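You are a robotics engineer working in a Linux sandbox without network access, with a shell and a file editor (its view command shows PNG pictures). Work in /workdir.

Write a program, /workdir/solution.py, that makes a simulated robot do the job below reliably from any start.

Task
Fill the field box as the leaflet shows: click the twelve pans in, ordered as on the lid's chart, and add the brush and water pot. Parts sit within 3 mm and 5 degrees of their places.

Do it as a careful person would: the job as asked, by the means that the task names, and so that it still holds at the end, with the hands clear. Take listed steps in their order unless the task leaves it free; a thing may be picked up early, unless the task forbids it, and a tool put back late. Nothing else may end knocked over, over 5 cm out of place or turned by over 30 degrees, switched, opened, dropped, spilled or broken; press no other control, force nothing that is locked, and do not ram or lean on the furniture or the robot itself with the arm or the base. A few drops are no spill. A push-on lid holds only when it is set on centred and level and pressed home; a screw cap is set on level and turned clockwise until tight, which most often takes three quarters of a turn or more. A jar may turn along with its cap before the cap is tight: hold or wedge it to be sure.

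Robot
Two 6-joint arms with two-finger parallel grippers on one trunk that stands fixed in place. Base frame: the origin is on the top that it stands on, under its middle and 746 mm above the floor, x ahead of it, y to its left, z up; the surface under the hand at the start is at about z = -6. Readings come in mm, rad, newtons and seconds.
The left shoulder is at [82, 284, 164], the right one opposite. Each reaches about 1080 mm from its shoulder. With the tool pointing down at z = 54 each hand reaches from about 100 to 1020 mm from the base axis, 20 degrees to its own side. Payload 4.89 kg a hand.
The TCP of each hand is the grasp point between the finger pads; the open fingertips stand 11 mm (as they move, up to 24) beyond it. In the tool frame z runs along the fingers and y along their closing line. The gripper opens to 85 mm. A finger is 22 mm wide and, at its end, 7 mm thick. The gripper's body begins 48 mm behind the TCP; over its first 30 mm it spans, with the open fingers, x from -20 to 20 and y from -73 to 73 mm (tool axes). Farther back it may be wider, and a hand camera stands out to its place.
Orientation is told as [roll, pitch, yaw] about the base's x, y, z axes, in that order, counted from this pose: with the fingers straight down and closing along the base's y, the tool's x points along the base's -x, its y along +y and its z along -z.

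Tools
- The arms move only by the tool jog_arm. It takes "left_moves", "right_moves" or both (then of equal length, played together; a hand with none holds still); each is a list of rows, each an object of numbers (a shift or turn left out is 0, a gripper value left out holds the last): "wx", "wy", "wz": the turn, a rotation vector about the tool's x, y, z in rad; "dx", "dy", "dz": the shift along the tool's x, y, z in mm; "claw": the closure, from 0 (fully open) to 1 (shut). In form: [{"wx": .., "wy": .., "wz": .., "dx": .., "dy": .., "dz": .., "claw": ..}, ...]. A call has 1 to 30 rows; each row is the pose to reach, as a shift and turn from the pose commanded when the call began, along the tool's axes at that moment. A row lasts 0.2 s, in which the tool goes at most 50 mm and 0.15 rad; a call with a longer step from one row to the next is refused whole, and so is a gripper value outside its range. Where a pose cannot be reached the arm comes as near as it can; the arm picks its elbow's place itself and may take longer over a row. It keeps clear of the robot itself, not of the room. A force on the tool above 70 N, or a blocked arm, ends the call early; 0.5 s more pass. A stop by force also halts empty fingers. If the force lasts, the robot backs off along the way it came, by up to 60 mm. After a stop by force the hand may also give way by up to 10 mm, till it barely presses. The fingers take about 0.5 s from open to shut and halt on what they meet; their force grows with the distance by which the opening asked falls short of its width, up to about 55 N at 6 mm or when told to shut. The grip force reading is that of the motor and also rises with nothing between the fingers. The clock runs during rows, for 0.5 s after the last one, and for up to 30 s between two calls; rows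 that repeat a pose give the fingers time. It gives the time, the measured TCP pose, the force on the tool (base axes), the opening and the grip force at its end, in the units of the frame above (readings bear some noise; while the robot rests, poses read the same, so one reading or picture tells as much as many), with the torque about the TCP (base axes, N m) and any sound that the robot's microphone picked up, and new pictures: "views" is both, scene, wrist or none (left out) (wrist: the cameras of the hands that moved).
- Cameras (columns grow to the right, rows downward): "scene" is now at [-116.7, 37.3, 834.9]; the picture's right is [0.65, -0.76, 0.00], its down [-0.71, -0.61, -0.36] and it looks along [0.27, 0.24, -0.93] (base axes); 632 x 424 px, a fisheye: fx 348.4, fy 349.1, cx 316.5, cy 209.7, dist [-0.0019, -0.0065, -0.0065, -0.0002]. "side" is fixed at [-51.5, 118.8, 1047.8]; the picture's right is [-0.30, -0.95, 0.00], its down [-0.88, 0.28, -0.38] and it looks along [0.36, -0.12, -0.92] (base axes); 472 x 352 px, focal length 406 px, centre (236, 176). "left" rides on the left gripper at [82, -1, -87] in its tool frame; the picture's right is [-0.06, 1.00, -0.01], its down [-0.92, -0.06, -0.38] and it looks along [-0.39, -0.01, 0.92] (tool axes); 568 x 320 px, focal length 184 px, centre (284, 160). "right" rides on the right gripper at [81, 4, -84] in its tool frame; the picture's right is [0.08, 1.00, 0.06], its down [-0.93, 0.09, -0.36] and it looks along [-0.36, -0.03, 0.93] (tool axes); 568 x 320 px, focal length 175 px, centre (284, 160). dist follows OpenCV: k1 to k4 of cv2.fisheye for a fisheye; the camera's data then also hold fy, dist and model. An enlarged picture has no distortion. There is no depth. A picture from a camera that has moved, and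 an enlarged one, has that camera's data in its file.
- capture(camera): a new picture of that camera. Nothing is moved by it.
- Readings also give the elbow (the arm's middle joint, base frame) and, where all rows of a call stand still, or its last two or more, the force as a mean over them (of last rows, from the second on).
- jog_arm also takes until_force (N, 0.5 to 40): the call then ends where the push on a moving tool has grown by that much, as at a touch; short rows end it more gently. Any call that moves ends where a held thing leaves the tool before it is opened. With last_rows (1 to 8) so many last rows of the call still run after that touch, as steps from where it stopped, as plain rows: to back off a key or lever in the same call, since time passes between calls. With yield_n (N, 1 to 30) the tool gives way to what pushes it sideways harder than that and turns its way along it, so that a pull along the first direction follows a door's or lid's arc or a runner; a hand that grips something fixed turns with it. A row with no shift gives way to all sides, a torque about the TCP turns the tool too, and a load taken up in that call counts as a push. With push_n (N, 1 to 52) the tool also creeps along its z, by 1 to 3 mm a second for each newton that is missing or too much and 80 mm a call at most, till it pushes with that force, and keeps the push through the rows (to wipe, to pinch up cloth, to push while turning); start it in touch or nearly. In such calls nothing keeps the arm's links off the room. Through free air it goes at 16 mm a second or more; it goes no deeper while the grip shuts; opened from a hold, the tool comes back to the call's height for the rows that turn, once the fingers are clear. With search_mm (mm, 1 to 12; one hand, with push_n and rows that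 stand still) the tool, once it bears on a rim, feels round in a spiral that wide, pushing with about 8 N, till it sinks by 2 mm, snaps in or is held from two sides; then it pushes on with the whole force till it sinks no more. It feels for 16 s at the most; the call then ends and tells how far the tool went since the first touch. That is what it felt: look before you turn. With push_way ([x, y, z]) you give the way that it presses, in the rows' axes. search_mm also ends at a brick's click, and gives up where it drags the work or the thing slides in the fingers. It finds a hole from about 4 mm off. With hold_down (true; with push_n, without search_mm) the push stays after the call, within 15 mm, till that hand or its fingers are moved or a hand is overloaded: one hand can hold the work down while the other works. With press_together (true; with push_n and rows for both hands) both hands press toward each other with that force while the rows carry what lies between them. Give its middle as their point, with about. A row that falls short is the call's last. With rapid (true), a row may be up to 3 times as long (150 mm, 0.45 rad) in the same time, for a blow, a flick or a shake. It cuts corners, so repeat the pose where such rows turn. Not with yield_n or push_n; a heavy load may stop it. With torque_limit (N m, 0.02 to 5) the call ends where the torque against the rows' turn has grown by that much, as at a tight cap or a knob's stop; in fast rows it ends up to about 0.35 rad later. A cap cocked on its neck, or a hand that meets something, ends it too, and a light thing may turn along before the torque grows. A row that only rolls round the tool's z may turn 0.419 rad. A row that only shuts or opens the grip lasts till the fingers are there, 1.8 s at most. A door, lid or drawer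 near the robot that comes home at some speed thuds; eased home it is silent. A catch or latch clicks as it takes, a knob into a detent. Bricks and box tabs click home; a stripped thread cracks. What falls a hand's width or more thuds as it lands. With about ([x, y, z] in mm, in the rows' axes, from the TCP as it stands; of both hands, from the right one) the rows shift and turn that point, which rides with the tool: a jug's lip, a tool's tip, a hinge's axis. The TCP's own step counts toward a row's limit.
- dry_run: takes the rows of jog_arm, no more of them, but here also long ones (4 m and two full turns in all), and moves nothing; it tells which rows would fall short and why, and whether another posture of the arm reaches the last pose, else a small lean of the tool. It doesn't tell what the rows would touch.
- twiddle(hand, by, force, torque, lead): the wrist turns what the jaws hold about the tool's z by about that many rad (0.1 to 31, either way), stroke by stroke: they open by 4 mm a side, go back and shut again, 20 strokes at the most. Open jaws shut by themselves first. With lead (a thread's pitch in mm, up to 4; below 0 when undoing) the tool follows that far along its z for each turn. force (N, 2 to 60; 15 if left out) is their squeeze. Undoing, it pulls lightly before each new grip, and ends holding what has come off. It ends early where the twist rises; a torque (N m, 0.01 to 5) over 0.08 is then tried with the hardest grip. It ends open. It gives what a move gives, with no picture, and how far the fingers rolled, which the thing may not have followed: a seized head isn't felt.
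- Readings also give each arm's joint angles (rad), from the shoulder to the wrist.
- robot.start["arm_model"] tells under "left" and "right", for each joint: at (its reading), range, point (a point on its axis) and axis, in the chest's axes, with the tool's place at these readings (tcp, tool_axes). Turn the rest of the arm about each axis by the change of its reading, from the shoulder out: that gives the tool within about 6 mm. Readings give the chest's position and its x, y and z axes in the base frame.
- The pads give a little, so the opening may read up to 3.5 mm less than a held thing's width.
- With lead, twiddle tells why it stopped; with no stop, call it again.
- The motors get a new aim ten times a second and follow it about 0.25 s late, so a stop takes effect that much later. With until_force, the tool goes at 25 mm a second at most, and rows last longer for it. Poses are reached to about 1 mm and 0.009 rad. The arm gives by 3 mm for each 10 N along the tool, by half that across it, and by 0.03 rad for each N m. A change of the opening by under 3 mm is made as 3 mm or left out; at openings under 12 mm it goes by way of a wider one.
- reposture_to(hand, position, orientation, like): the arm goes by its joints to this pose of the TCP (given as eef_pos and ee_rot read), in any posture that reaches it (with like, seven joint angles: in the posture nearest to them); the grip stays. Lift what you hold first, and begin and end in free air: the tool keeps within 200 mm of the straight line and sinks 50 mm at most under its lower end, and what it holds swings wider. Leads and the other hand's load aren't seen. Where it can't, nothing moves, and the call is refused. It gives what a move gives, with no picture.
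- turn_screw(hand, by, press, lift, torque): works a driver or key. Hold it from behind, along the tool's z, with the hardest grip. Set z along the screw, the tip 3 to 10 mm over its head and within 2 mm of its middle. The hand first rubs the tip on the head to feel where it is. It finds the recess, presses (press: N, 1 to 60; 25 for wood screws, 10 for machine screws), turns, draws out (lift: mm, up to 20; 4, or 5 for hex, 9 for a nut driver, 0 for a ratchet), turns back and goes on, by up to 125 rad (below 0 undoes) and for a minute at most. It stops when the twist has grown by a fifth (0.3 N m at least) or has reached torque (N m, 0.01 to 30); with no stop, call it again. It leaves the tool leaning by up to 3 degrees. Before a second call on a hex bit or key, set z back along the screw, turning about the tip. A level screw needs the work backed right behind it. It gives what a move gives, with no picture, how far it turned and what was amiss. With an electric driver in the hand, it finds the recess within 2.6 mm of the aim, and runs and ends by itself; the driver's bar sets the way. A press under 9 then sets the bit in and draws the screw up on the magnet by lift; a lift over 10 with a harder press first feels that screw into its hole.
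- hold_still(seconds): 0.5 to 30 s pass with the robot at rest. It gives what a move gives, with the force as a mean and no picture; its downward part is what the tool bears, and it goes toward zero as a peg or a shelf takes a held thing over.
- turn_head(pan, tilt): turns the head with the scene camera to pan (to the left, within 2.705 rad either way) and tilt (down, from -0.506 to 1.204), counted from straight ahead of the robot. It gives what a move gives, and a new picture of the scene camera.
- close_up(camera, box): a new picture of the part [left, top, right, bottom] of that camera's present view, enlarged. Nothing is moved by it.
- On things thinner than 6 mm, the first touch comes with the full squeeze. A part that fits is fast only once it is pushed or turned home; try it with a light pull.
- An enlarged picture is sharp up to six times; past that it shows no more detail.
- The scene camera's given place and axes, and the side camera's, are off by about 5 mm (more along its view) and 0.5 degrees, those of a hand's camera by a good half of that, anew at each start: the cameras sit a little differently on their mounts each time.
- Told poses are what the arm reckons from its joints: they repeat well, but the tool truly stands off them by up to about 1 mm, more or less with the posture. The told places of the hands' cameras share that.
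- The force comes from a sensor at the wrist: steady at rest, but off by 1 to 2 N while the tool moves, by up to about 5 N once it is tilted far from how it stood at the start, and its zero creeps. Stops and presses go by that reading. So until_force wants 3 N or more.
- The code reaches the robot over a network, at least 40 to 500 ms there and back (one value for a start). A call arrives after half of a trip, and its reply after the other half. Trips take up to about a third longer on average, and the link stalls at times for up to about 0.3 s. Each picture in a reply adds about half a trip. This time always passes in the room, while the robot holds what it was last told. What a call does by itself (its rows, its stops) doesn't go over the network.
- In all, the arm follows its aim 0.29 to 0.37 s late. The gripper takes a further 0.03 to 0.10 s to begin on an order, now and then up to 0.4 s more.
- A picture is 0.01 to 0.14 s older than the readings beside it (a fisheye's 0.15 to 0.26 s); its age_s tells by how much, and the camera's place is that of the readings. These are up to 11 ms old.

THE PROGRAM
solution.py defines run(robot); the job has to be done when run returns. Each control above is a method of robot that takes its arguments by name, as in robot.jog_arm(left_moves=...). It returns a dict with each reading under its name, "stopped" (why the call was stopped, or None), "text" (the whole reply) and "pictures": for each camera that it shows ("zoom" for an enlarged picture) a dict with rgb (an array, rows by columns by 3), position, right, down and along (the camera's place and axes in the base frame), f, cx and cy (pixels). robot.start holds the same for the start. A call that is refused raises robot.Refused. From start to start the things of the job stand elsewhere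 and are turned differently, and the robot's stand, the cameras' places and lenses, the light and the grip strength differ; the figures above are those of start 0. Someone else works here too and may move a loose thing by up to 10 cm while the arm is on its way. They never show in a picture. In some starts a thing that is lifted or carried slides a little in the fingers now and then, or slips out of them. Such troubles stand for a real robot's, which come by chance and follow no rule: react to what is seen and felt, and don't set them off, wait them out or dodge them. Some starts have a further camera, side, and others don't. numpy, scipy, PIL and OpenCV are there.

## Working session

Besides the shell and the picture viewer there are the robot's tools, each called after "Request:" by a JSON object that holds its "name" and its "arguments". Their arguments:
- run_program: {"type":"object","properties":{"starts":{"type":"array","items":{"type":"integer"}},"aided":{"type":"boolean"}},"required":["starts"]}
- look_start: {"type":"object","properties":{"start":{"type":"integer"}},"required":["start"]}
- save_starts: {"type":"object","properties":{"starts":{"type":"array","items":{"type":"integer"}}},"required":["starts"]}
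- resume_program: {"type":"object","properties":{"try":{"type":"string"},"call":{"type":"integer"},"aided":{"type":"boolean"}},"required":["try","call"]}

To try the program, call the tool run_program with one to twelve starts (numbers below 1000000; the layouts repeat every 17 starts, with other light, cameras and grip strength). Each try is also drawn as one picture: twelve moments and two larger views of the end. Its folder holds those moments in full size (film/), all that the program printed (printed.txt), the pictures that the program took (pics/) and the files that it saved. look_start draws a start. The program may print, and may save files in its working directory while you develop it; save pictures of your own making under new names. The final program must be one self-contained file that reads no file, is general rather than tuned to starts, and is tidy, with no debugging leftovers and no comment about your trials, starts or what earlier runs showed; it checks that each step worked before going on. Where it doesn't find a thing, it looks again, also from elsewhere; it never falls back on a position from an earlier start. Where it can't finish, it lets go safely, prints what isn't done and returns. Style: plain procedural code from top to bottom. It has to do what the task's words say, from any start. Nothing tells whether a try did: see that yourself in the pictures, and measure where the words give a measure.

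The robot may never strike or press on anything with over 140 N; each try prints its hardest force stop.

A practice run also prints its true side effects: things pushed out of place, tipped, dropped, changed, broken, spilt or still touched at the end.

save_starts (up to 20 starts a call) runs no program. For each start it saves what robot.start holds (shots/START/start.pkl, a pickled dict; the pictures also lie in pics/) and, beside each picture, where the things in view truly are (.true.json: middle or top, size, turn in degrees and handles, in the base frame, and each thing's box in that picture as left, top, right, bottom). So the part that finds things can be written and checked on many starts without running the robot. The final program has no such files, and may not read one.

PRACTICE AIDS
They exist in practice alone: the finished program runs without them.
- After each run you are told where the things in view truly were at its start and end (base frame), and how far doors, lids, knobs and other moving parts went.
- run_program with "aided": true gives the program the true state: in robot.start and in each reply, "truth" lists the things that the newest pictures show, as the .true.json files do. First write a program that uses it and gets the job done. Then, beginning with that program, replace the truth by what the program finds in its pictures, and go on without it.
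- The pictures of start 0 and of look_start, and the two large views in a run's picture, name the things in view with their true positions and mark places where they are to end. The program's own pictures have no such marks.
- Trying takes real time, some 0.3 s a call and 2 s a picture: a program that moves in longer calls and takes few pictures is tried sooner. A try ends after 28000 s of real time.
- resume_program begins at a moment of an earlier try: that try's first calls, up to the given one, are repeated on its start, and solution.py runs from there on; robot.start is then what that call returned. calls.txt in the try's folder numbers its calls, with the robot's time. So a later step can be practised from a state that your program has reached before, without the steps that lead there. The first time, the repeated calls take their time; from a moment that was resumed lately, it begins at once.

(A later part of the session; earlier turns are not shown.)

```bash
cd /workdir/dev; cat src/a_base.py src/b_plan.py
```

```text
"""Fills a watercolour field box: twelve pans as on the lid's chart, then the brush, then the water pot.

Lengths are in mm. A pose is [x, y, z, roll, pitch, yaw] in the base frame. The box is [x, y, z, yaw, size]:
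the middle of its steel plate, with x toward the pot's ring and y toward the lid, and a factor on all nominal sizes.
"""
from collections import namedtuple
from itertools import product
from types import SimpleNamespace

import cv2
import numpy as np
from scipy.ndimage import distance_transform_edt
from scipy.optimize import linear_sum_assignment
from scipy.spatial.distance import cdist
from scipy.spatial.transform import Rotation

SIDE = {'left': 1, 'right': -1}
TOOL_DOWN = np.diag([-1.0, 1.0, -1.0])
NOWHERE = np.full((1, 3), 1e6)

UPPER_ARM, FOREARM, HAND_LENGTH, WRIST_BACK, WRIST_ASIDE = 425, 392, 242, 100, 134
WIDE = 85
HOVER = 55
SQUEEZE = 3.2
TRAY_RIM = 14
LEANS = (0, 0.35, -0.35, 0.7, -0.7)
SIZES = (0.88, 0.94, 1.0, 1.06, 1.12)

# Next to the brush's cradles the fingers hold a pan off centre; in this order they overhang only empty seats.
SEATS = [(row, column) for row in (1, -1) for column in (0, 1, 3, 2, 4, 5)]
OFF_CENTRE = (-4, 4, 0, -4, 4, 0)
CRADLES, CRADLE_ACROSS = (-47.3, 23.7), (-8.5, -6.5, -3, 0, 3, 6.5, 8.5)
HANDLE_HALF, HANDLE_RADIUS = 56.2, 5.5

# A thing's pose is that of its top; the brush's is that of its handle's middle, with x toward the bristles.
# A pan that has tumbled shows its back, a flank or an end, and the pot its wall; it is rolled on about its y till it
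# is the right way up.
Shape = namedtuple('Shape', 'upright ends width height grip_depth turns slides')
SHAPES = {
    'pan': Shape('pan', (-9.5, 9.5), 30, 10.4, 5.2, 4, (0, 2.5, -2.5, 5, -5)),
    'brush': Shape('brush', (-56.2, 96.6), 11.4, 5.7, 3, 2, (0, 45, -45)),
    'pot': Shape('pot', (-21, 21), 42, 32.6, 14, 8, (0,)),
    'back': Shape('pan', (-9.5, 9.5), 30, 10.4, 6.5, 4, (0, 2.5, -2.5, 5, -5, 11, -11)),
    'flank': Shape('pan', (-5.2, 5.2), 30, 19, 7.5, 4, (0, 5, -5, 10, -10)),
    'end': Shape('pan', (-5.2, 5.2), 19, 30, 10, 4, (0, 5, -5)),
    'wall': Shape('pot', (-16.3, 16.3), 42, 42, 25.5, 4, (0, 5, -5)),
}
UPRIGHT = ('pan', 'brush', 'pot')
ROLLED = {'back': 'flank', 'flank': 'back', 'end': 'back', 'wall': 'pot'}
ROLL = 1.3


def turn_z(angle):
    return Rotation.from_euler('z', angle).as_matrix()


def unit(vectors):
    return vectors / (np.linalg.norm(vectors, axis=-1, keepdims=True) + 1e-12)


def wrap(angle, period=2 * np.pi):
    return (angle + period / 2) % period - period / 2


def tool_axes(pose):
    return Rotation.from_euler('xyz', pose[3:]).as_matrix() @ TOOL_DOWN


def turn_of(pose):
    return Rotation.from_euler('xyz', pose[3:6])


def level_pose(point, yaw):
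    return np.r_[point, 0.0, 0.0, yaw]


def raised(pose, height):
    return pose + [0, 0, height, 0, 0, 0]


def placed(pose, points):
    return pose[:3] + np.asarray(points, float) @ turn_of(pose).as_matrix().T


def chained(pose, step):
    return np.r_[placed(pose, step[:3]), (turn_of(pose) * turn_of(step)).as_euler('xyz')]


def inverse(pose):
    back = turn_of(pose).inv()
    return np.r_[-back.apply(pose[:3]), back.as_euler('xyz')]


def apart(first, second):
    return np.linalg.norm(first[:2] - second[:2])


def in_box(box, points):
    """Base coordinates of points given in the box's own frame at its nominal size."""
    return box[:3] + box[4] * np.asarray(points, float) @ turn_z(box[3]).T


def fingertip(opening):
    """How far the fingertips stand beyond the TCP."""
    return np.sqrt(57.15 ** 2 - (opening / 2 - 5.3) ** 2) - 32.5


def near_yaw(pose, yaw):
    return np.r_[pose[:5], yaw + wrap(pose[5] - yaw)]


def read_pose(job, hand):
    return np.r_[job.reading[hand + '_eef_pos'], job.reading[hand + '_ee_rot']]


def force_on(job, hand):
    return np.array(job.reading[hand + '_wrist_force'], float)


def width_of(job, hand):
    return job.reading[hand + '_width']


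def split_way(start, goals, shift, turn):
    poses = []
    for goal in goals:
        change = goal - start
        count = int(max(np.linalg.norm(change[:3]) / shift, np.linalg.norm(change[3:]) / turn)) + 1
        poses += [start + change * (i + 1) / count for i in range(count)]
        start = goal
    return poses


def as_rows(start, poses, opening=None):
    axes = tool_axes(start)
    rows, last = [], np.zeros(3)
    for pose in poses:
        turn = Rotation.from_matrix(axes.T @ tool_axes(pose)).as_rotvec()
        long_way = turn * (1 - 2 * np.pi / (np.linalg.norm(turn) + 1e-9))
        last = long_way if np.linalg.norm(long_way - last) < np.linalg.norm(turn - last) else turn
        rows.append(dict(zip(('dx', 'dy', 'dz', 'wx', 'wy', 'wz'), np.r_[(pose - start)[:3] @ axes, last].tolist())))
        if opening is not None:
            rows[-1]['claw'] = float(np.clip(1 - opening / WIDE, 0, 1))
    return rows


def move(job, hand, goals, opening=None, step=40, settle=3, **limits):
    """Moves the hand through the goals; tells whether it got to the last one."""
    start = job.pose[hand]
    poses = split_way(start, goals, step, 0.135) + [goals[-1]] * settle
    for first in range(0, len(poses), 22):
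        batch = poses[first:first + 22]
        job.reading = job.robot.jog_arm(**{hand + '_moves': as_rows(start, batch, opening)}, **limits)
        job.heard += str(job.reading.get('heard', ''))
        start = batch[-1]
        job.pose[hand] = near_yaw(read_pose(job, hand), start[5])
        miss = abs(job.pose[hand] - start)
        if job.reading['stopped'] or miss[:3].max() > 15 or miss[3:].max() > 0.06:
            return False
    return True


def in_reach(job, hand, goals):
    rows = as_rows(job.pose[hand], split_way(job.pose[hand], goals, 400, 1.2), WIDE)
    return 'fall short' not in job.robot.dry_run(**{hand + '_moves': rows})['text']


def as_view(picture):
    return SimpleNamespace(
        rgb=picture['rgb'].astype(np.float32), origin=np.array(picture['position'], float), f=picture['f'],
        axes=np.array([picture['right'], picture['down'], picture['along']], float).T,
        centre=np.array([picture['cx'], picture['cy']]), fisheye=picture.get('model') == 'fisheye')


def project(view, points):
    local = (np.asarray(points, float) - view.origin) @ view.axes
    flat = local[..., :2] / np.maximum(local[..., 2:], 1.0)
    if view.fisheye:
        radius = np.linalg.norm(flat, axis=-1, keepdims=True) + 1e-9
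        flat = flat * np.arctan(radius) / radius
    return view.centre + view.f * flat


def rays(view, pixels):
    return np.concatenate([(pixels - view.centre) / view.f, np.ones(pixels.shape[:-1] + (1,))], -1) @ view.axes.T


def on_level(view, pixels, height):
    ray = rays(view, pixels)
    return view.origin + ray * (height - view.origin[2]) / ray[..., 2:]


def corrected(view, fix):
    return SimpleNamespace(**dict(vars(view), origin=view.origin + view.axes @ fix[:3],
                                  axes=view.axes @ Rotation.from_rotvec(fix[3:]).as_matrix()))


def sample(image, pixels):
    pixels = np.clip(pixels - 0.5, -9, 9999).astype(np.float32)
    return cv2.remap(image, pixels[..., 0], pixels[..., 1], cv2.INTER_LINEAR, borderValue=(np.nan,) * 3)


def square(centre, half):
    return centre + half * np.array([[1, 1, 0], [1, -1, 0], [-1, 1, 0], [-1, -1, 0]])


def circle(radius, count=64):
    angles = np.arange(count) * 2 * np.pi / count
    return radius * np.c_[np.cos(angles), np.sin(angles), np.zeros(count)]


def lens(job, camera):
    """The camera as it stands now, without a new picture."""
    view = job.lens[camera]
    if camera not in SIDE:
        return view
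    pose = job.pose[camera]
    axes = tool_axes(pose)
    return SimpleNamespace(**dict(vars(view), origin=pose[:3] + axes @ view.origin, axes=axes @ view.axes))


def look(job, camera, points):
    """An enlarged picture that takes in the points."""
    whole = lens(job, camera)
    pixels = project(whole, points)
    size = np.array(whole.rgb.shape[1::-1])
    low = np.clip(pixels.min(0), 0, size - 30)
    high = np.clip(pixels.max(0), low + 30, size)
    view = as_view(job.robot.close_up(camera=camera, box=[int(v) for v in (*low, *high)])['pictures']['zoom'])
    view.camera = camera
    return corrected(view, job.fix.get(camera, np.zeros(6)))


def plan_of(views, centre, half, grain):
    """The views as one picture from straight above, true to scale at the centre's height."""
    corner = centre - np.r_[half, 0]
    x, y = np.meshgrid(np.arange(0, 2 * half[0], grain), np.arange(0, 2 * half[1], grain))
    points = corner + np.stack([x, y, 0 * x], -1)
    rgb = np.zeros(points.shape, np.float32)
    inset = np.ones(x.shape)
    for view in views:
        pixels = project(view, points)
        margin = np.minimum(pixels, view.rgb.shape[1::-1] - pixels).min(-1)
        blur = 0.35 * grain * view.f / np.linalg.norm(centre - view.origin)
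        better = margin > inset
        rgb[better] = sample(cv2.GaussianBlur(view.rgb, (0, 0), blur), pixels)[better]
        inset[better] = margin[better]
    seen = inset > 1
    nearest = distance_transform_edt(~seen, return_distances=False, return_indices=True)
    return SimpleNamespace(rgb=rgb[tuple(nearest)], points=points, seen=seen, grain=grain)


def scan(plan, image, angles, score):
    """Scores every place of the plan at every angle; gives the best score and its angle for each place.

    score gets mean(x, y, length, width), the image's mean over that rectangle of the turned frame.
    """
    size = int(np.hypot(*image.shape)) + 2
    best, best_angle = np.full(image.shape, -np.inf, np.float32), np.zeros(image.shape)
    for angle in angles:
        turn = turn_z(angle)[:2, :2]
        shift = np.array(image.shape[::-1]) / 2 - turn @ [size / 2, size / 2]
        turned = cv2.warpAffine(image, np.c_[turn, shift], (size, size), borderMode=cv2.BORDER_REPLICATE,
                                flags=cv2.INTER_LINEAR | cv2.WARP_INVERSE_MAP)
        blurred = {}

        def mean(x, y, length, width):
            kernel = tuple(int(side / plan.grain / 2) * 2 + 1 for side in (length, width))
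            if kernel not in blurred:
                blurred[kernel] = cv2.blur(turned, kernel)
            return cv2.warpAffine(blurred[kernel], np.c_[turn, shift - turn @ [x, y] / plan.grain],
                                  image.shape[::-1], borderMode=cv2.BORDER_REPLICATE)

        value = score(mean)
        best_angle[value > best] = angle
        best = np.maximum(best, value)
    return np.where(plan.seen, best, -np.inf), best_angle


def peaks(plan, scores, angles, least, spacing, most):
    scores, found = scores.copy(), []
    while len(found) < most and scores.max() > least:
        row, column = np.unravel_index(scores.argmax(), scores.shape)
        found.append((plan.points[row, column].copy(), angles[row, column], scores[row, column]))
        cv2.circle(scores, (int(column), int(row)), int(spacing / plan.grain), least, -1)
    return found


def whiteness(rgb):
    return np.log(rgb.min(-1) + 25)


def redness(rgb):
    return np.log((rgb[..., 0] + 8) / (rgb[..., 1] + 8))


def spot_box(views, centre, half, angles, scales):
    """The box is a pale plate and a pale chart, each in a dark frame, with a dark ring at one end."""
    plan = plan_of(views, centre, half, 2.0)
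    image = np.log(plan.rgb.max(-1) + 25)
    found = []
    for s in scales:
        def score(mean):
            steps = [mean(0, s * inner, 140, 2) - mean(0, s * outer, 140, 2)
                     for inner, outer in ((-53, -61), (53, 61), (182, 190))]
            steps += [mean(s * side * 79, s * y, 2, 90) - mean(s * side * 86, s * y, 2, 90)
                      for side in (1, -1) for y in (0, 128)]
            steps.append(mean(0, 0, 120, 14) - mean(s * 117, 0, 30, 30))
            return np.minimum(steps, 0.8).mean(0)
        found += [(*peak, s) for peak in peaks(plan, *scan(plan, image, angles, score), 0.35, 50, 1)]
    return max(found, key=lambda peak: peak[2], default=None)


def spot_leaflet(views, table):
    """The leaflet's foot is a pale margin between its dark edge and its printed border."""
    plan = plan_of(views, np.array([500, 0, table]), (220, 500), 1.5)

    def margin(mean, y, width):
        pale = mean(5, y, 1, width)
        return np.minimum(pale - mean(-0.5, y, 1, width), 0.3) + 4 * np.minimum(pale - mean(9.5, y, 1, width), 0.06)

    def score(mean):
        along = sum(margin(mean, y, 70) for y in range(-175, 176, 70))
        ends = sum(margin(mean, side * 195, 24) - abs(margin(mean, side * 224, 24)) for side in (1, -1))
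        return (along + ends) / 8
    angles = np.radians(np.arange(-30, 30, 0.5))
    return peaks(plan, *scan(plan, whiteness(plan.rgb), angles, score), 0.2, 30, 1)


def spot_table_edge(views, table, side):
    plan = plan_of(views, np.array([520, side * 630, table]), (200, 170), 2.0)

    def score(mean):
        return np.min([abs(mean(x, 4, 90, 2) - mean(x, -4, 90, 2)) for x in (-135, -45, 45, 135)], 0)
    plan.seen &= abs(plan.points[..., 0] - 520) < 2
    return peaks(plan, *scan(plan, np.log(plan.rgb[..., 0] + 25), np.radians(np.arange(-20, 20)), score), 0.12, 20, 1)


def spot_pans(plan, s):
    def score(mean):
        steps = [mean(side * 8.95 * s, 0, 1, 21) - mean(side * 6.2 * s, 0, 1, 21) for side in (1, -1)]
        steps += [mean(0, side * 14.45 * s, 11, 1) - mean(0, side * 11.7 * s, 11, 1) for side in (1, -1)]
        return np.min(steps, 0)
    return peaks(plan, *scan(plan, whiteness(plan.rgb), np.radians(np.arange(0, 180, 6)), score), 0.08, 14, 200)


def spot_brush(plan, s):
    def score(mean):
        return np.min([mean(x * s, 0, 20, 5) - np.maximum(mean(x * s, 9, 20, 2), mean(x * s, -9, 20, 2))
                       for x in (-45, -15, 15, 45)], 0)
    return peaks(plan, *scan(plan, redness(plan.rgb), np.radians(np.arange(0, 180, 3)), score), 0.4, 60, 3)


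def spot_pots(plans, s):
    """The pot's rim is two circles of edges, whichever side of them is the brighter."""
    grain = plans[0].grain
    span = np.arange(-int(24 / grain), int(24 / grain) + 1) * grain
    offset = span + 1j * span[:, None]
    ring = sum(np.exp(-((abs(offset) - radius * s) / 0.7) ** 2) for radius in (18.3, 20.8))
    kernel = ring / ring.sum() * np.exp(2j * np.angle(offset))
    scores = []
    for plan in plans:
        image = cv2.GaussianBlur(np.log(plan.rgb + 25), (0, 0), 0.7)
        slope = cv2.Sobel(image, -1, 1, 0) + 1j * cv2.Sobel(image, -1, 0, 1)
        edge = (slope ** 2).sum(-1) / ((abs(slope) ** 2).sum(-1) + 0.05)
        scores.append(sum(cv2.filter2D(share(edge).copy(), -1, share(kernel).copy()) for share in (np.real, np.imag)))
    return peaks(plans[0], np.min(scores, 0), 0 * scores[0], 0.5, 35, 3)
```

```bash
cd /workdir/dev; cat src/c_fit.py src/c_tumbled.py src/d_way.py
```

```text
def rectangle(half_x, half_y, count, corner):
    """Points along a rectangle's sides, and the outward direction at each."""
    along, one = np.linspace(-1, 1, count), np.ones(count)
    points = [np.c_[along * (half_x - corner), one * half_y, 0 * one],
              np.c_[one * half_x, along * (half_y - corner), 0 * one]]
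    normals = np.repeat([[0, 1, 0], [1, 0, 0], [0, -1, 0], [-1, 0, 0]], count, axis=0)
    return np.vstack(points + [-side for side in points]), normals


def first_steps(colours, level, least):
    """Where the level first rises clearly along each row of colours."""
    complete = np.isfinite(colours).all((1, 2))
    colours = np.nan_to_num(colours)
    rows = np.arange(len(colours))
    rise = level(colours[:, 14:-6]) - level(colours[:, 6:-14])
    clear = rise > np.maximum(least, 0.5 * rise.max(1, keepdims=True))
    first = clear.argmax(1) + 10
    near = first[:, None] + np.arange(-4, 11)
    change = colours[rows, first + 5] - colours[rows, first - 4]
    slope = (np.gradient(colours, axis=1)[rows[:, None], near] * change[:, None]).sum(-1)
    weights = np.maximum(slope, 0) ** 3 + 1e-9
    return (weights * near).sum(1) / weights.sum(1), complete & clear.any(1)


def fit_outline(views, image_of, outline, level, least, guess, slack, reaches, within=0.35):
    """Fits a flat outline to the edges in the views; slack tells how far each value may be off its guess.

    Gives the values and, for each view, which points of the outline lie on an edge.
    """
    points, normals = outline
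    values, slack = np.array(guess, float), np.array(slack, float)
    for reach in reaches:
        edges = []
        for view in views:
            at = image_of(values, view, points)
            across = (image_of(values, view, points + np.cross([0, 0, 1], normals)) - at) @ [[0, 1], [-1, 0]]
            across /= ((image_of(values, view, points + normals) - at) * across).sum(1, keepdims=True) + 1e-9
            step = np.clip(np.median(np.linalg.norm(across, axis=1)) / 4, 0.1, 0.25)
            offsets = np.arange(-reach - 10 * step, reach + 10.5 * step, step)
            lines = image_of(values, view, points[:, None] + offsets[:, None] * normals[:, None])
            index, found = first_steps(sample(cv2.GaussianBlur(view.rgb, (0, 0), 0.7), lines), level, least)
            on_edge = points + (offsets[0] + step * index)[:, None] * normals
            edges.append((image_of(values, view, on_edge), across, found))
        found = np.concatenate([edge[2] for edge in edges])

        def misses(values):
            return np.concatenate([((image_of(values, view, points) - pixels) * across).sum(1)
                                   for view, (pixels, across, _) in zip(views, edges)])

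        for tolerance in np.geomspace(reach, 1.5 * step, 7):
            miss = misses(values)
            slopes = np.array([misses(values + nudge) - miss for nudge in np.diag(slack) * 1e-4]) * 1e4
            weights = 10 * found / (1 + (miss / tolerance) ** 2) ** 2
            pull = slopes @ (weights * miss) + (values - guess) / (slack + 1e-12)
            values -= slack * np.linalg.solve((slopes * weights) @ slopes.T + np.eye(len(slack)), pull)
    return values, np.where(found, abs(misses(values)), np.inf).reshape(len(views), -1) < np.maximum(within, 3 * step)


def without_lines(view, point, width):
    """The view with those dark lines wiped out that are, at the point's distance, thinner than the width."""
    size = int(width * view.f / np.linalg.norm(view.origin - point) / 2) * 2 + 1
    return SimpleNamespace(**dict(vars(view), rgb=cv2.morphologyEx(view.rgb, cv2.MORPH_CLOSE, np.ones((size, size)))))


def fit_box(views, guess, slack):
    """Fits the steel plate. The values are x, y, z, yaw and size, then a correction of the camera.

    A wall seen at a slant mirrors the plate, so that side is no measure of the size.
    """
    points, normals = rectangle(83, 57.85, 40, 4)
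    eye = (views[0].origin - guess[:3]) @ turn_z(guess[3]) / guess[4]
    slant = ((points - eye) * normals).sum(1) / eye[2]
    open_to_view = (slant > -0.03) & (slant < (0.6 if slack[4] else 9))
    points, normals = points[open_to_view], normals[open_to_view]
    values, hits = fit_outline([without_lines(view, guess[:3], 3.3) for view in views],
                               lambda v, view, p: project(corrected(view, v[5:]), in_box(v, p)),
                               (points, normals), lambda rgb: -whiteness(rgb), 0.3,
                               np.r_[guess, np.zeros(6)][:11], np.r_[slack, np.zeros(6)][:11], (5, 3, 1.5))
    sides = np.c_[normals[:, 0] != 0, normals[:, 1] > 0, normals[:, 1] < 0]
    return values, (hits @ sides.astype(int)).min()


def fit_pan(views, guess, slack, s):
    """Fits the edge of the paint, into which the white rim blurs a little; gives the pose and how well it was seen."""
    half = s * np.array([8.4, 13.9, 1])
    pixel = np.linalg.norm(views[0].origin - guess[:3]) / views[0].f
    values, hits = fit_outline(views, lambda v, view, p: project(view, placed(v, p * (1 - v[6] / half))),
                               rectangle(*half[:2], 16, 2), whiteness, 0.1, np.r_[guess, 0.3 * pixel],
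                               np.r_[slack, 0.3 * pixel], (3, 1.5, 1))
    return values[:6], hits.mean()


def fit_brush(views, guess, slack, s):
    """Fits the red handle, which its sheen makes look thinner; gives the brush's pose and how well it was seen."""
    def image_of(values, view, points):
        axis = placed(values, [1, 0, 0]) - values[:3]
        side = np.cross(view.origin - values[:3], axis)
        side /= np.linalg.norm(side)
        if (view.origin - values[:3]) @ axis < -HANDLE_HALF * s:
            points = np.where(points[..., :1] < 0, points * [1, 1, -1], points)
        points = points * (1 - (values[6] + values[7] * points[..., :1] / HANDLE_HALF) * [0, 1, 0])
        return project(view, values[:3] + s * points @ [axis, side, np.cross(axis, side)])

    sides = [[x, side * HANDLE_RADIUS, 0] for side in (1, -1) for x in np.linspace(-50, 52, 20)]
    ends = [[end * HANDLE_HALF, y, z] for end, z in ((-1, 3.5), (1, HANDLE_RADIUS)) for y in np.linspace(-1.5, 1.5, 6)]
    normals = np.repeat([[0, 1, 0], [0, -1, 0], [-1, 0, 0], [1, 0, 0]], [20, 20, 6, 6], axis=0)
    values, hits = fit_outline(views, image_of, (np.array(sides + ends), normals),
                               lambda rgb: -np.minimum(redness(rgb), 0.8), 0.15,
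                               np.r_[guess, 0.05, 0], np.r_[slack, 0.15, 0.1], (5, 3, 2), abs(normals) @ [1.5, 0.7, 0])
    return values[:6], min(hits[:, :40].mean(), 3 * hits[:, 40:].mean())


def fit_pot(views, guess, slack, s):
    """Fits the rim, height by height; gives the pot's pose and how well it was seen."""
    found = [(guess[:3], 0, 0)]
    for height in np.arange(-slack[2], slack[2] + 0.1, 0.7):
        plans = [plan_of([view], guess[:3] + [0, 0, height], (36, 36), 0.4) for view in views]
        found += spot_pots(plans, s)
    point, _, score = max(found, key=lambda peak: peak[2])
    return level_pose(point, guess[5]), score


FITS = {'pan': fit_pan, 'brush': fit_brush, 'pot': fit_pot}


def patch(view, pose, half_x, half_y):
    x, y = np.meshgrid(np.linspace(-half_x, half_x, 40), np.linspace(-half_y, half_y, 40))
    return np.nan_to_num(sample(view.rgb, project(view, placed(pose, np.stack([x, y, 0 * x], -1))))).reshape(-1, 3)


def best_view(views, point):
    def inset(view):
        pixel = project(view, point)
        return min(*pixel, *(view.rgb.shape[1::-1] - pixel))
    return max(views, key=inset)


def read_chart(views, box):
    """The colours of the twelve swatches as shares of the paper's white, and that white."""
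    colours, whites = [], []
    for row, column in SEATS:
        pose = level_pose(in_box(box, [(column - 2.5) * 25.8, 130.5 + 26.5 * row, 0]), box[3])
        view = best_view(views, pose[:3])
        colours.append(np.median(patch(view, pose, 7, 13), 0))
        whites.append(np.percentile(patch(view, pose, 14.5 * box[4], 21 * box[4]), 85, 0) + 1)
    return (np.divide(colours, whites) - 0.08) / 0.92, np.median(whites, 0)


def colour_gaps(job, view, pose):
    """How unlike each swatch the paint of this pan is."""
    swatches, white = job.chart[view.camera]
    if view.camera in SIDE:
        rim = sample(view.rgb, project(view, placed(pose, job.box[4] * rectangle(8.95, 14.45, 16, 2)[0]))[None])[0]
        white = white * ((np.median(np.nan_to_num(rim), 0) + 1) / white).max()
    colour = np.median(patch(view, pose, 6, 11), 0) / white
    return np.linalg.norm(np.geomspace(1 / 1.3, 1.3, 9)[:, None, None] * colour - swatches, axis=2).min(0)


def find_pans(views, centre, half, s):
    slack = [5, 5, 6 if views[0].camera in SIDE else 1, 0, 0, 0.2]
    fits = [fit_pan([best_view(views, point)], level_pose(point, yaw), slack, s)
            for point, yaw, _ in spot_pans(plan_of(views, centre + [0, 0, 14], half, 1.0), s)]
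    return [pose for pose, share in fits if share > 0.8]


def find_brushes(views, centre, half, s):
    """The bristles are at that end of the handle which goes on in yellow and then brown."""
    poses = []
    for point, yaw, _ in spot_brush(plan_of(views, centre + [0, 0, 9], half, 1.5), s):
        x, y = np.meshgrid(np.arange(-130, 131.0) * s, [-10, -2, 0, 2, 10])
        points = placed(level_pose(point, yaw), np.stack([x, y, 0 * x], -1))
        strips = np.ma.masked_invalid([sample(view.rgb, project(view, points)) for view in views])
        strip = strips.mean(0).filled(50)
        line = strip[1:4].mean(0)
        middle = 100 + np.convolve(redness(line), np.ones(113), 'same')[100:161].argmax()
        yellow = np.log((line[:, 1] + 8) / (line[:, 2] + 8))
        odd = abs(np.log((line + 8) / (strip[[0, 4]] + 8))).sum(-1).min(0)
        ends = [yellow[middle + end * 65] + odd[middle + end * np.arange(60, 88)].mean() for end in (1, -1)]
        poses.append(level_pose(points[2, middle], yaw + np.pi * np.argmax(ends)))
    return poses


def find_pots(views, centre, half, s):
    plan = plan_of(views, centre + [0, 0, 37 * s], half, 1.0)
    return [level_pose(point, 0) for point, _, score in spot_pots([plan], s) if score > 0.62]


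FINDS = {'pan': find_pans, 'brush': find_brushes, 'pot': find_pots}


def changed_points(plan, earlier):
    """Where two plans differ by more than a slight shift or another exposure would explain."""
    now, then = np.log(plan.rgb + 25), np.log(earlier.rgb + 25)
    then += np.median(now - then, (0, 1))
    change = np.max([np.maximum(one - cv2.dilate(other, None), cv2.erode(other, None) - one)
                     for one, other in ((now, then), (then, now))], (0, 3))
    return plan.points[::2, ::2][cv2.blur(np.clip(change, 0, 0.3), (8, 8))[::2, ::2] > 0.07]


def edge_map(view, point, blur):
    """The view's edges: their direction as a doubled angle, faint and strong ones alike, and their strength."""
    scale = view.f / np.linalg.norm(view.origin - point)
    image = cv2.GaussianBlur(np.log(view.rgb + 25), (0, 0), max(0.5 * scale, 0.7))
    slope = (cv2.Sobel(image, -1, 1, 0) + 1j * cv2.Sobel(image, -1, 0, 1)) * scale / 8
    edge = (slope ** 2).sum(-1)
    nearby = cv2.dilate(abs(edge), np.ones((int(scale) * 2 + 3,) * 2))
    layers = np.dstack([edge.real, edge.imag, abs(edge)]) / (nearby[..., None] + [0.0003, 0.0003, 0.01])
    return cv2.GaussianBlur(layers * np.hypot(1, 2 * blur), (0, 0), blur * scale).astype(np.float32)


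def pan_body(s):
    """Points on a pan's faces and edges, as shares of its half size, and the ways along and out of the edges."""
    grid = np.array(list(product((-1, -0.6, 0, 0.6, 1), (-1, -0.76, -0.38, 0, 0.38, 0.76, 1), (-1, -0.35, 0.35, 1))))
    rims, faces = (grid[(abs(grid) == 1).sum(1) == count] for count in (2, 1))
    return SimpleNamespace(half=s * np.array([9.2, 14.7, 4.9]), is_round=False, height=14, faces=faces, rims=rims,
                           along=1.0 * (abs(rims) < 1), outward=np.trunc(rims))


def pot_body(s):
    """The same for the pot, as seen from its +x. It is too shiny to have a plain face."""
    ring, up = circle(1, 16), np.array([0, 0, 1])
    rims = np.vstack([ring + up, ring - up, list(product([0.1], (1, -1), (-0.7, -0.25, 0.25, 0.7)))])
    on_ends = abs(rims[:, 2:]) == 1
    return SimpleNamespace(half=s * np.array([20.8, 20.8, 16.8]), is_round=True, height=26, faces=rims[:0], rims=rims,
                           along=np.where(on_ends, np.cross(up, rims), up), outward=np.where(on_ends, rims, [1, 0, 0]))


BODIES = {'pan': pan_body, 'pot': pot_body}


def body_scores(view, edges, middles, turns, body):
    """How well the body shows in the view at each of these poses: with edges along its own, and none on its faces."""
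    sight = unit(view.origin - middles)
    if body.is_round:
        across = unit(np.cross(turns[..., 2], sight))
        turns = np.stack([np.cross(across, turns[..., 2]), across, turns[..., 2]], -1)
    eye = sight[:, None] @ turns
    points = np.vstack([body.rims * body.half, body.faces * body.half, np.eye(3), np.zeros(3)])
    pixels = project(view, middles[:, None] + points @ turns.swapaxes(1, 2))
    on_rims, on_faces = np.split(np.nan_to_num(sample(edges, pixels[:, :-4])), [len(body.rims)], 1)
    way = body.along @ (pixels[:, -4:-1] - pixels[:, -1:]) @ [1, 1j]
    agreement = -(on_rims[..., :2] @ [1, 1j] * way.conj() / way).real
    rim_weights = np.clip((body.outward * eye).max(-1) / 0.2 - 0.3, 0, 1) * np.sqrt(1 - (eye[:, 0] @ body.along.T) ** 2)
    face_weights = np.maximum(eye[:, 0] @ np.trunc(body.faces).T - 0.25, 0)
    face_weights /= face_weights.sum(1, keepdims=True)
    return (agreement * rim_weights).sum(1) / 25 - (on_faces[..., 2] * face_weights).sum(1)


def fit_bodies(views, seeds, floor, body):
    """Finds such bodies, turned any way, by climbing from the seeds; gives their middles, axes and scores."""
    random = np.random.default_rng(0)
    middles = np.repeat(seeds, 100, 0) + random.normal(0, 1, (len(seeds) * 100, 3))
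    lying = random.choice([[0, 0], [0, 90], [90, 0]], len(middles), p=[0.5, 0.4, 0.1])
    turns = (Rotation.from_euler('xyz', random.normal(0, [0.25, 0.25, 9], middles.shape)).as_matrix()
             @ Rotation.from_euler('xy', lying, degrees=True).as_matrix())

    def rate(middles, turns):
        seen = np.mean([body_scores(view, edges, middles, turns, body) for view, edges in zip(views, maps)], 0)
        up = abs(turns[:, 2])
        if body.is_round:
            up = np.c_[np.hypot(up[:, 0], up[:, 1]), 0 * seen, up[:, 2]]
        foot = middles[:, 2] - up @ body.half - floor
        return seen - 0.1 * np.median(up, 1) - np.maximum(0.003 * foot, -0.03 * (foot + 1))

    telling = slice(2 * body.is_round, 3)
    for blur, keep, rounds in ((1.5, 1500, 0), (1.2, 600, 25), (0.6, 300, 40), (0.3, 300, 60)):
        maps = [edge_map(view, seeds.mean(0), blur) for view in views]
        scores = np.concatenate([rate(middles[i:i + 3000], turns[i:i + 3000]) for i in range(0, len(middles), 3000)])
        for _ in range(rounds):
            steps = random.normal(0, blur, (len(middles), 6)) * random.uniform(0.2, 1.5, (len(middles), 1))
            shifted = middles + steps[:, :3]
            turned = Rotation.from_rotvec(steps[:, 3:] / (0.87 * body.half[0])).as_matrix() @ turns
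            new = rate(shifted, turned)
            better = new > scores
            middles[better], turns[better], scores[better] = shifted[better], turned[better], new[better]
        order = np.argsort(-scores)
        cells = np.c_[middles[order, :2] / 8, 1.4 * abs(turns[order, :, telling]).reshape(len(order), -1)].round()
        order = order[np.sort(np.unique(cells, axis=0, return_index=True)[1])][:keep]
        middles, turns, scores = middles[order], turns[order], scores[order]
    return middles, turns, scores


def facing_view(views, pose):
    return max(views, key=lambda view: placed(inverse(pose), view.origin)[2])


def as_tumbled(body, middle, turn, yaw, s):
    """The body as a thing. Of the two ways in which its x may point, it takes the one nearer to the yaw."""
    if body.is_round:
        across = unit(np.cross(turn[:, 2], [0, 0, 1]))
        turn = np.c_[np.cross(across, turn[:, 2]), across, turn[:, 2]]
    up = abs(turn[2]).argmax()
    kind = (('wall', 'wall', 'pot') if body.is_round else ('flank', 'end', 'back'))[up]
    x, z = turn[:, (2, 2, 0)[up]], turn[:, up]
    x, z = x * np.sign(x @ turn_z(yaw)[:, 0]), z * np.sign(z[2])
    angles = Rotation.from_matrix(np.c_[x, np.cross(z, x), z]).as_euler('xyz')
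    return SimpleNamespace(kind=kind, pose=np.r_[middle + z * s * SHAPES[kind].height / 2, angles], rims=NOWHERE)


def toward_bottom(views, pose, s):
    """The pose of a pot on its wall, turned so that x points away from its mouth, which is the darker end."""
    def brightness(pose):
        end = chained(pose, np.array([s * SHAPES['wall'].ends[1], 0, -s * SHAPES['wall'].height / 2, 0, np.pi / 2, 0]))
        return np.percentile(patch(facing_view(views, end), end, 10, 10), 25)
    return max(pose, chained(pose, level_pose([0, 0, 0], np.pi)), key=brightness)


def place_of(job, part):
    return level_pose(in_box(job.box, part.place), job.box[3])


def over_box(job, points):
    x, y, _ = ((points - job.box[:3]) @ turn_z(job.box[3]) / job.box[4]).T
    return (abs(x) < 87) & (abs(y - 64) < 126)


def outline_of(job, kind, pose):
    (back, front), width = SHAPES[kind].ends, SHAPES[kind].width
    count = 60 if kind == 'brush' else 16
    points = circle(front) if kind == 'pot' else rectangle((front - back) / 2, width / 2, count, 0)[0]
    return placed(pose, job.box[4] * (points + [(front + back) / 2, 0, 0]))


def obstacles(job, but=None):
    """Points on the tops of all things known to be on the table."""
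    frame, rails = rectangle(85, 60, 40, 0)[0], rectangle(11.8, 17.3, 6, 0)[0]
    box = [frame + [0, 0, 14], frame * 1.045 + [0, 0, 14], frame + [0, 128, 6], circle(23.5) + [114.7, 0, 8]]
    box += [rails + [*part.place[:2], 3] for part in job.parts if part.kind == 'pan']
    box += [[x + face, y, 13 if abs(y) > 6 else 7] for x, face, y in product(CRADLES, (-1.5, 1.5), CRADLE_ACROSS)]
    return np.vstack([job.leaflet, in_box(job.box, np.vstack(box))]
                     + [outline_of(job, thing.kind, thing.pose) for thing in job.things if thing is not but]
                     + [outline_of(job, part.kind, place_of(job, part)) for part in job.parts if part.done])


def from_arms(job, points):
    """The distance from the nearer arm's foot."""
    return np.min([np.linalg.norm((points - shoulder)[..., :2], axis=-1) for shoulder in job.shoulder.values()], 0)


def heading(job, hand, wrist):
    x, y = wrist[:2] - job.shoulder[hand][:2]
    return np.arctan2(y, x) + SIDE[hand] * np.arcsin(min(WRIST_ASIDE / np.hypot(x, y), 0.95))


def unwound(job, hand, pose):
    """The same pose, its yaw counted so that the last joint stays within its range."""
    return near_yaw(pose, heading(job, hand, placed(pose, [0, 0, HAND_LENGTH])))


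def arm_balls(job, hand, pose):
    """Middles and radii of balls round the camera, the gripper, the wrist's joints and the elbow."""
    camera, gripper, flange, wrist = placed(pose, [[-85, 0, 100], [10, 0, 100], [0, 0, 170], [0, 0, HAND_LENGTH]])
    across = turn_z(heading(job, hand, wrist))[:, 1]
    ahead = np.cross(across, wrist - flange)
    middle = wrist - WRIST_BACK * ahead / np.linalg.norm(ahead)
    outer = middle + SIDE[hand] * WRIST_ASIDE * across
    reach = outer - job.shoulder[hand]
    length = np.linalg.norm(reach)
    bend = np.arccos(min((UPPER_ARM ** 2 + length ** 2 - FOREARM ** 2) / (2 * UPPER_ARM * length), 1))
    elbow = job.shoulder[hand] + Rotation.from_rotvec(-bend * across).apply(reach) * UPPER_ARM / length
    return np.array([camera, gripper, flange, wrist, middle, outer, elbow]), np.array([30, 60, 50, 60, 60, 60, 65])


def arm_gap(job, hand, pose, points):
    """The least distance of the arm from the points, from the table and from its ends, where a wall may stand."""
    balls, radii = arm_balls(job, hand, pose)
    gaps = [cdist(balls, points).min(1), balls[:, 2] - job.table - TRAY_RIM]
    gaps += [(point - balls) @ outward + 10 for point, outward in job.ends.values()]
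    return (gaps - radii).min()


def finger_gap(pose, opening, points):
    x, y, z = ((points - pose[:3]) @ tool_axes(pose)).T
    blocks = ((11, opening / 2 + 7, fingertip(opening)), (14, opening / 2 + 22, fingertip(opening) - 16))
    return min(np.max([abs(x) - half_x, abs(y) - half_y, z - end], 0).min() for half_x, half_y, end in blocks)


def ways_to(job, hand, goal):
    """Ways to the goal, the best first: straight, or along the free lane between the robot and the leaflet."""
    start = job.pose[hand]
    high = max(start[2], goal[2])
    ways = [[np.r_[start[:2], high, start[3:]], np.r_[goal[:2], high, goal[3:]], goal]]
    for near, far in ((280, 360), (350, 400)):
        entry, leave = (np.r_[np.clip(pose[:2], [near, -300], [far, 300]), pose[2:]] for pose in (start, goal))
        ways.append([entry, leave, goal])
    if apart(start, goal) > 150:
        ways.append(ways.pop(0))

    def lack(way):
        least = min(arm_gap(job, hand, pose, job.leaflet) for pose in split_way(start, way, 30, 0.2))
        return round(max(10 - least, 0) / 10)
    return sorted(ways, key=lack)


def travel(job, hand, goal, opening=None, onward=()):
    """Takes the hand to the goal, provided that it can go on from there through the poses onward."""
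    park(job, 'left' if hand == 'right' else 'right')
    goal = unwound(job, hand, goal)
    beyond = [unwound(job, hand, pose) for pose in onward]
    for way in ways_to(job, hand, goal):
        if in_reach(job, hand, way + beyond):
            job.busy = hand
            job.trail += [job.pose[hand]] + way[:-1]
            return move(job, hand, way, opening)
    return False


def rest_pose(hand):
    return level_pose([470, SIDE[hand] * 280, 450], 0)


def park(job, hand):
    """Takes the hand high up, out of the way of the other hand and of the head's view; if need be, the way it came."""
    while job.busy == hand:
        ways = ways_to(job, hand, rest_pose(hand))
        if any(in_reach(job, hand, way) and move(job, hand, way) for way in ways) or not job.trail:
            job.busy, job.trail = None, []
        else:
            move(job, hand, [job.trail.pop()])


def shift(job, hand, goal, opening=None, **how):
    """A short straight move."""
    return move(job, hand, [near_yaw(goal, job.pose[hand][5])], opening, **how)


def lower(job, hand, goal, step):
    """Goes down toward the goal till something is touched; gives the height that is left."""
    shift(job, hand, goal, step=step, until_force=4)
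    return job.pose[hand][2] - goal[2]
```

```bash
cd /workdir/dev; cat src/e_find.py
```

```text
def tiles(job):
    return [np.array([x, y, job.table]) for x in (150, 470) for y in (450, 150, -150, -450)]


def head_views(job):
    for hand in SIDE:
        park(job, hand)
    return [look(job, 'scene', square(tile, 180)) for tile in tiles(job)]


def overviews(job):
    """Gives views of the table, each set with the stretch that it covers: from the head, then from the hands."""
    views = head_views(job)
    map_room(job, views)
    yield views, np.array([310, 0, job.table]), (330, 620)
    for x, y in product((190, 440), (330, 110, -110, -330)):
        hand = 'left' if y > 0 else 'right'
        tile, stand = np.array([x, y, job.table]), np.array([340, 0.75 * y, job.table + 330])
        if travel(job, hand, level_pose(stand, SIDE[hand] * (2.4 if x < 340 else 0.7)), WIDE):
            yield [look(job, hand, square(tile, 170))], tile, (200, 200)


def map_room(job, views):
    """Notes the leaflet, the table's ends and the clear stretches of its top."""
    for point, angle, _ in spot_leaflet(views, job.table):
        slope = [[190 * up - 7, y, 265 * up] for up in np.linspace(0, 1, 23) for y in range(-210, 211, 15)]
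        job.leaflet = placed(level_pose(point, angle), slope)
    for side in SIDE.values():
        for point, angle, _ in spot_table_edge(views, job.table, side):
            job.ends[side] = point, side * turn_z(angle)[:, 1]
    plan = plan_of(views, np.array([300, 0, job.table]), (220, 460), 3.0)
    contrast = cv2.morphologyEx(np.log(plan.rgb + 25), cv2.MORPH_GRADIENT, np.ones((2, 2), np.uint8)).max(-1)
    job.clutter = plan.points[contrast > 0.12]


def forget(job, thing):
    job.things = [other for other in job.things if other is not thing]


def on_table(job, view, point):
    """Rules out what is printed on the leaflet and what lies beyond the table's ends."""
    return (cdist(np.linspace(point, view.origin, 100), job.leaflet).min() > 12
            and all((end - point) @ outward > 0 for end, outward in job.ends.values()))


def is_in_place(job, thing):
    return any(part.done and part.kind == thing.kind and apart(thing.pose, place_of(job, part)) < 9
               and (part.kind != 'pan' or thing.gaps[part.seat] < thing.gaps.min() + 0.15) for part in job.parts)


def doubts_on(job, thing):
    """How often a close look or a grip found no such thing there."""
    return sum(apart(thing.pose, other.pose) < 15 and (other.kind == thing.kind or {other.kind, thing.kind} < {*ROLLED})
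               for other in job.doubts)


def notice(job, views, centre, half, kinds):
    """Adds the loose things in the views to those that are known, and gives them."""
    seen = []
    for kind in kinds:
        for pose in FINDS[kind](views, centre, half, job.box[4]):
            view = best_view(views, pose[:3])
            thing = SimpleNamespace(kind=kind, pose=pose, gaps=colour_gaps(job, view, pose), rims=NOWHERE)
            if (on_table(job, view, pose[:3]) and not is_in_place(job, thing) and doubts_on(job, thing) < 3
                    and all(apart(pose, other.pose) > 12 for other in seen)):
                seen.append(thing)
    job.things = seen + [old for old in job.things
                         if all(old.kind != new.kind or apart(old.pose, new.pose) > 20 for new in seen)]
    return seen


def tumbled_things(job, views, body, seeds, yaw):
    """The bodies round the seeds that are none of the known things, each with its score, the best first."""
    known = [thing.pose for thing in job.things if thing.kind != 'brush']
    known += [place_of(job, part) for part in job.parts if part.done]
    known = np.vstack([NOWHERE] + [placed(pose, [0, 0, -5]) for pose in known])
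    fits = fit_bodies(views, seeds, job.table + 4 * over_box(job, seeds).all(), body)
    return [(as_tumbled(body, middle, turn, yaw, job.box[4]), score) for middle, turn, score in zip(*fits)
            if score > 0.2 and cdist([middle], known).min() > 8 and cdist([middle[:2]], seeds[:, :2]).min() < 5]


def from_slips(job, thing):
    return min((apart(thing.pose, slip) for slip in job.slips), default=np.inf)


def notice_tumbled(job, views, kind):
    """Looks for a tumbled pan or pot where the head's views have changed, and adds it to the known things."""
    body, found = BODIES[kind](job.box[4]), []
    for view, earlier, tile in zip(views, job.earlier.views, tiles(job)):
        plans = [plan_of([one], tile + [0, 0, body.height], (175, 165), 1.5) for one in (view, earlier)]
        seeds = changed_points(*plans)
        seeds = seeds[(from_arms(job, seeds) > 160) & (abs(seeds[:, 1]) < 480)]
        if len(seeds):
            found += [(thing, score) for thing, score in tumbled_things(job, [view], body, seeds, 0)
                      if on_table(job, view, thing.pose[:3])]

    def merit(thing, score):
        return score - 0.1 * doubts_on(job, thing) - np.clip(from_slips(job, thing) - 80, 0, 200) / 2000
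    best = max(found, key=lambda pair: merit(*pair), default=None)
    if best and merit(*best) > 0.25:
        job.things.append(best[0])


def match(job, part):
    """The known thing that belongs in this place. The pans are shared out among all the empty seats at once.

    The empty ring can look like the pot, so what is seen there comes last.
    """
    things = [thing for thing in job.things if thing.kind == part.kind]
    if part.kind != 'pan' or not things:
        return min(things, key=lambda thing: apart(thing.pose, place_of(job, part)) < 30, default=None)
    empty = [other.seat for other in job.parts if other.kind == 'pan' and not other.done]
    gaps = np.array([thing.gaps[empty] for thing in things])
    for row, column in zip(*linear_sum_assignment(np.minimum(gaps, 0.5) ** 2)):
        if empty[column] == part.seat and gaps[row, column] < 0.4:
            return things[row]
    return None


def wanted(job, part):
    """The known thing that belongs in this place, or else a tumbled one, which may turn out to."""
    tumbled = (thing for thing in job.things if thing.kind in ROLLED and SHAPES[thing.kind].upright == part.kind)
    return match(job, part) or next(tumbled, None)


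def search(job, part):
    """Looks round till the part is found. A pan must be plainly of the right colour, or all the others be found too."""
    def found():
        thing = wanted(job, part)
        return thing and (thing.kind != 'pan' or thing.gaps[part.seat] < min(np.sort(thing.gaps)[1] - 0.1, 0.15)
                          or all(match(job, other) for other in job.parts if other.kind == 'pan' and not other.done))

    for may_have_tumbled in (job.slips and len(job.doubts) < 5, True):
        for views, centre, half in [] if found() else overviews(job):
            from_head = views[0].camera == 'scene'
            if from_head:
                follow_box(job, views)
            notice(job, views, centre, half, UPRIGHT)
            if from_head and may_have_tumbled and part.kind in BODIES and not wanted(job, part):
                notice_tumbled(job, views, part.kind)
            if found():
                break
    if not wanted(job, part):
        raise RuntimeError(f'the {part.name} is nowhere to be seen')
    return wanted(job, part)


def follow_box(job, views, reach=130, scales=None):
    """Takes up the box's new pose if the views show that it was moved; tells whether they show it."""
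    angles = job.box[3] + np.radians(np.arange(-44, 45, 2))
    spot = spot_box(views, job.box[:3], (reach + 200, reach + 200), angles, scales or job.box[4:])
    if spot:
        job.box = np.r_[spot[0], spot[1], spot[3]]
    return spot is not None


def sight_box(job, hand, facing, height, opening=None):
    """Goes over the box and measures it, following it if it was moved; gives the view of it, or None."""
    gauged = hand in job.gauge
    slack = [9, 9, 0.3, 0.1, 0] if gauged else [9, 9, 0, 0.1, 0.05]
    if gauged:
        job.box[[2, 4]] = job.gauge[hand]
    for _ in range(4):
        middle = level_pose(job.box[:3], job.box[3] + facing)
        camera_back = job.box[4] * (83 - 25 * abs(np.sin(facing))) - 10
        stand = chained(middle, level_pose([job.lens[hand].origin[0] - camera_back, 0, height], 0))
        if not travel(job, hand, stand, opening):
            return None
        view = look(job, hand, in_box(job.box, rectangle(103, 78, 2, 0)[0]))
        values, hits = fit_box([view], job.box, slack)
        if (hits < 18 or not gauged) and follow_box(job, [view], 0, None if gauged else SIZES):
            values, hits = fit_box([view], job.box, slack)
        if hits >= (10 if gauged else 20) and apart(values, middle) < 12:
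            job.box = np.r_[values[:2], job.box[2], values[3:5]]
            return view
        if travel(job, hand, raised(stand, 230 - height)):
            follow_box(job, [look(job, hand, square(job.box[:3], 300))])
    return None


def calibrate(job, hand):
    """Finds how the hand's camera sits, from three views of the box and a touch on its plate, and reads the chart.

    Fails if the box is moved meanwhile.
    """
    views, boxes = [], []
    for facing, height in ((np.pi / 2, 230), (0, 100), (np.pi, 100)):
        views.append(sight_box(job, hand, facing, height, WIDE))
        boxes.append(job.box)
        if not views[-1]:
            return False
    box = (boxes[1] + boxes[2]) / 2
    guess = np.r_[box, (box - boxes[1])[:3] @ views[1].axes, 0, 0, 0]
    values, hits = fit_box(views, guess, [9, 9, 9, 0.1, 0.05, 4, 4, 4, 0.01, 0.01, 0.01])
    box, fix = values[:5], values[5:]
    if hits < 20 or np.linalg.norm(fix[:3]) > 15 or not SIZES[0] < box[4] < SIZES[-1]:
        return False
    chart = look(job, hand, in_box(box, rectangle(85, 60, 2, 0)[0] + [0, 130, 0]))
    job.chart[hand] = read_chart([corrected(chart, fix)], box)
    plate = raised(level_pose(in_box(box, [-12, 0, -1]), box[3] + np.pi), fingertip(4))
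    shift(job, hand, raised(plate, 30), 4)
    error = lower(job, hand, raised(plate, -15), 0.7) - 15
    shift(job, hand, raised(plate, HOVER), settle=0)
    if abs(error) > 12 or not sight_box(job, hand, np.pi, 100, WIDE) or apart(job.box, boxes[2]) > 2:
        return False
    job.box = box + [0, 0, error, 0, 0]
    job.fix[hand] = fix + np.r_[error * views[0].axes[2], 0, 0, 0]
    job.gauge[hand] = job.box[[2, 4]]
    job.table = job.box[2] - 6 * job.box[4]
    return True


def find_box(job):
    for views, centre, half in overviews(job):
        spot = spot_box(views, centre, half, np.radians(np.arange(-180, 180, 3)), SIZES[1:-1])
        if spot:
            job.box = np.r_[spot[0], spot[1], spot[3]]
            return True
    return False


def set_up(job):
    """Clears the view, finds the box, brings the three cameras into agreement on it and takes stock."""
    for hand in sorted(SIDE, key=lambda hand: -SIDE[hand] * job.pose[hand][1]):
        move(job, hand, [np.r_[job.pose[hand][:2], 350, job.pose[hand][3:]]], WIDE, settle=0)
    for hand in sorted(SIDE, key=lambda hand: SIDE[hand] * job.pose[hand][1]):
        move(job, hand, [rest_pose(hand)])
    job.lens['scene'] = as_view(job.robot.turn_head(pan=0, tilt=1.15)['pictures']['scene'])
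    for _ in range(4):
        if find_box(job) and all(hand in job.fix or calibrate(job, hand) for hand in SIDE):
            break
    else:
        raise RuntimeError('the box could not be found and measured')
    views = head_views(job)
    spot = spot_box(views, job.box[:3], (220, 220), job.box[3:4], job.box[4:])
    if spot and apart(spot[0], job.box) < 30:
        job.fix['scene'] = np.r_[(job.box[:3] - spot[0]) @ views[0].axes, 0, 0, 0]
        views = [corrected(view, job.fix['scene']) for view in views]
    map_room(job, views)
    follow_box(job, views)
    job.chart['scene'] = read_chart(views, job.box)
    notice(job, views, np.array([310, 0, job.table]), (330, 620), UPRIGHT)
    job.earlier = SimpleNamespace(views=views, box=job.box)
```

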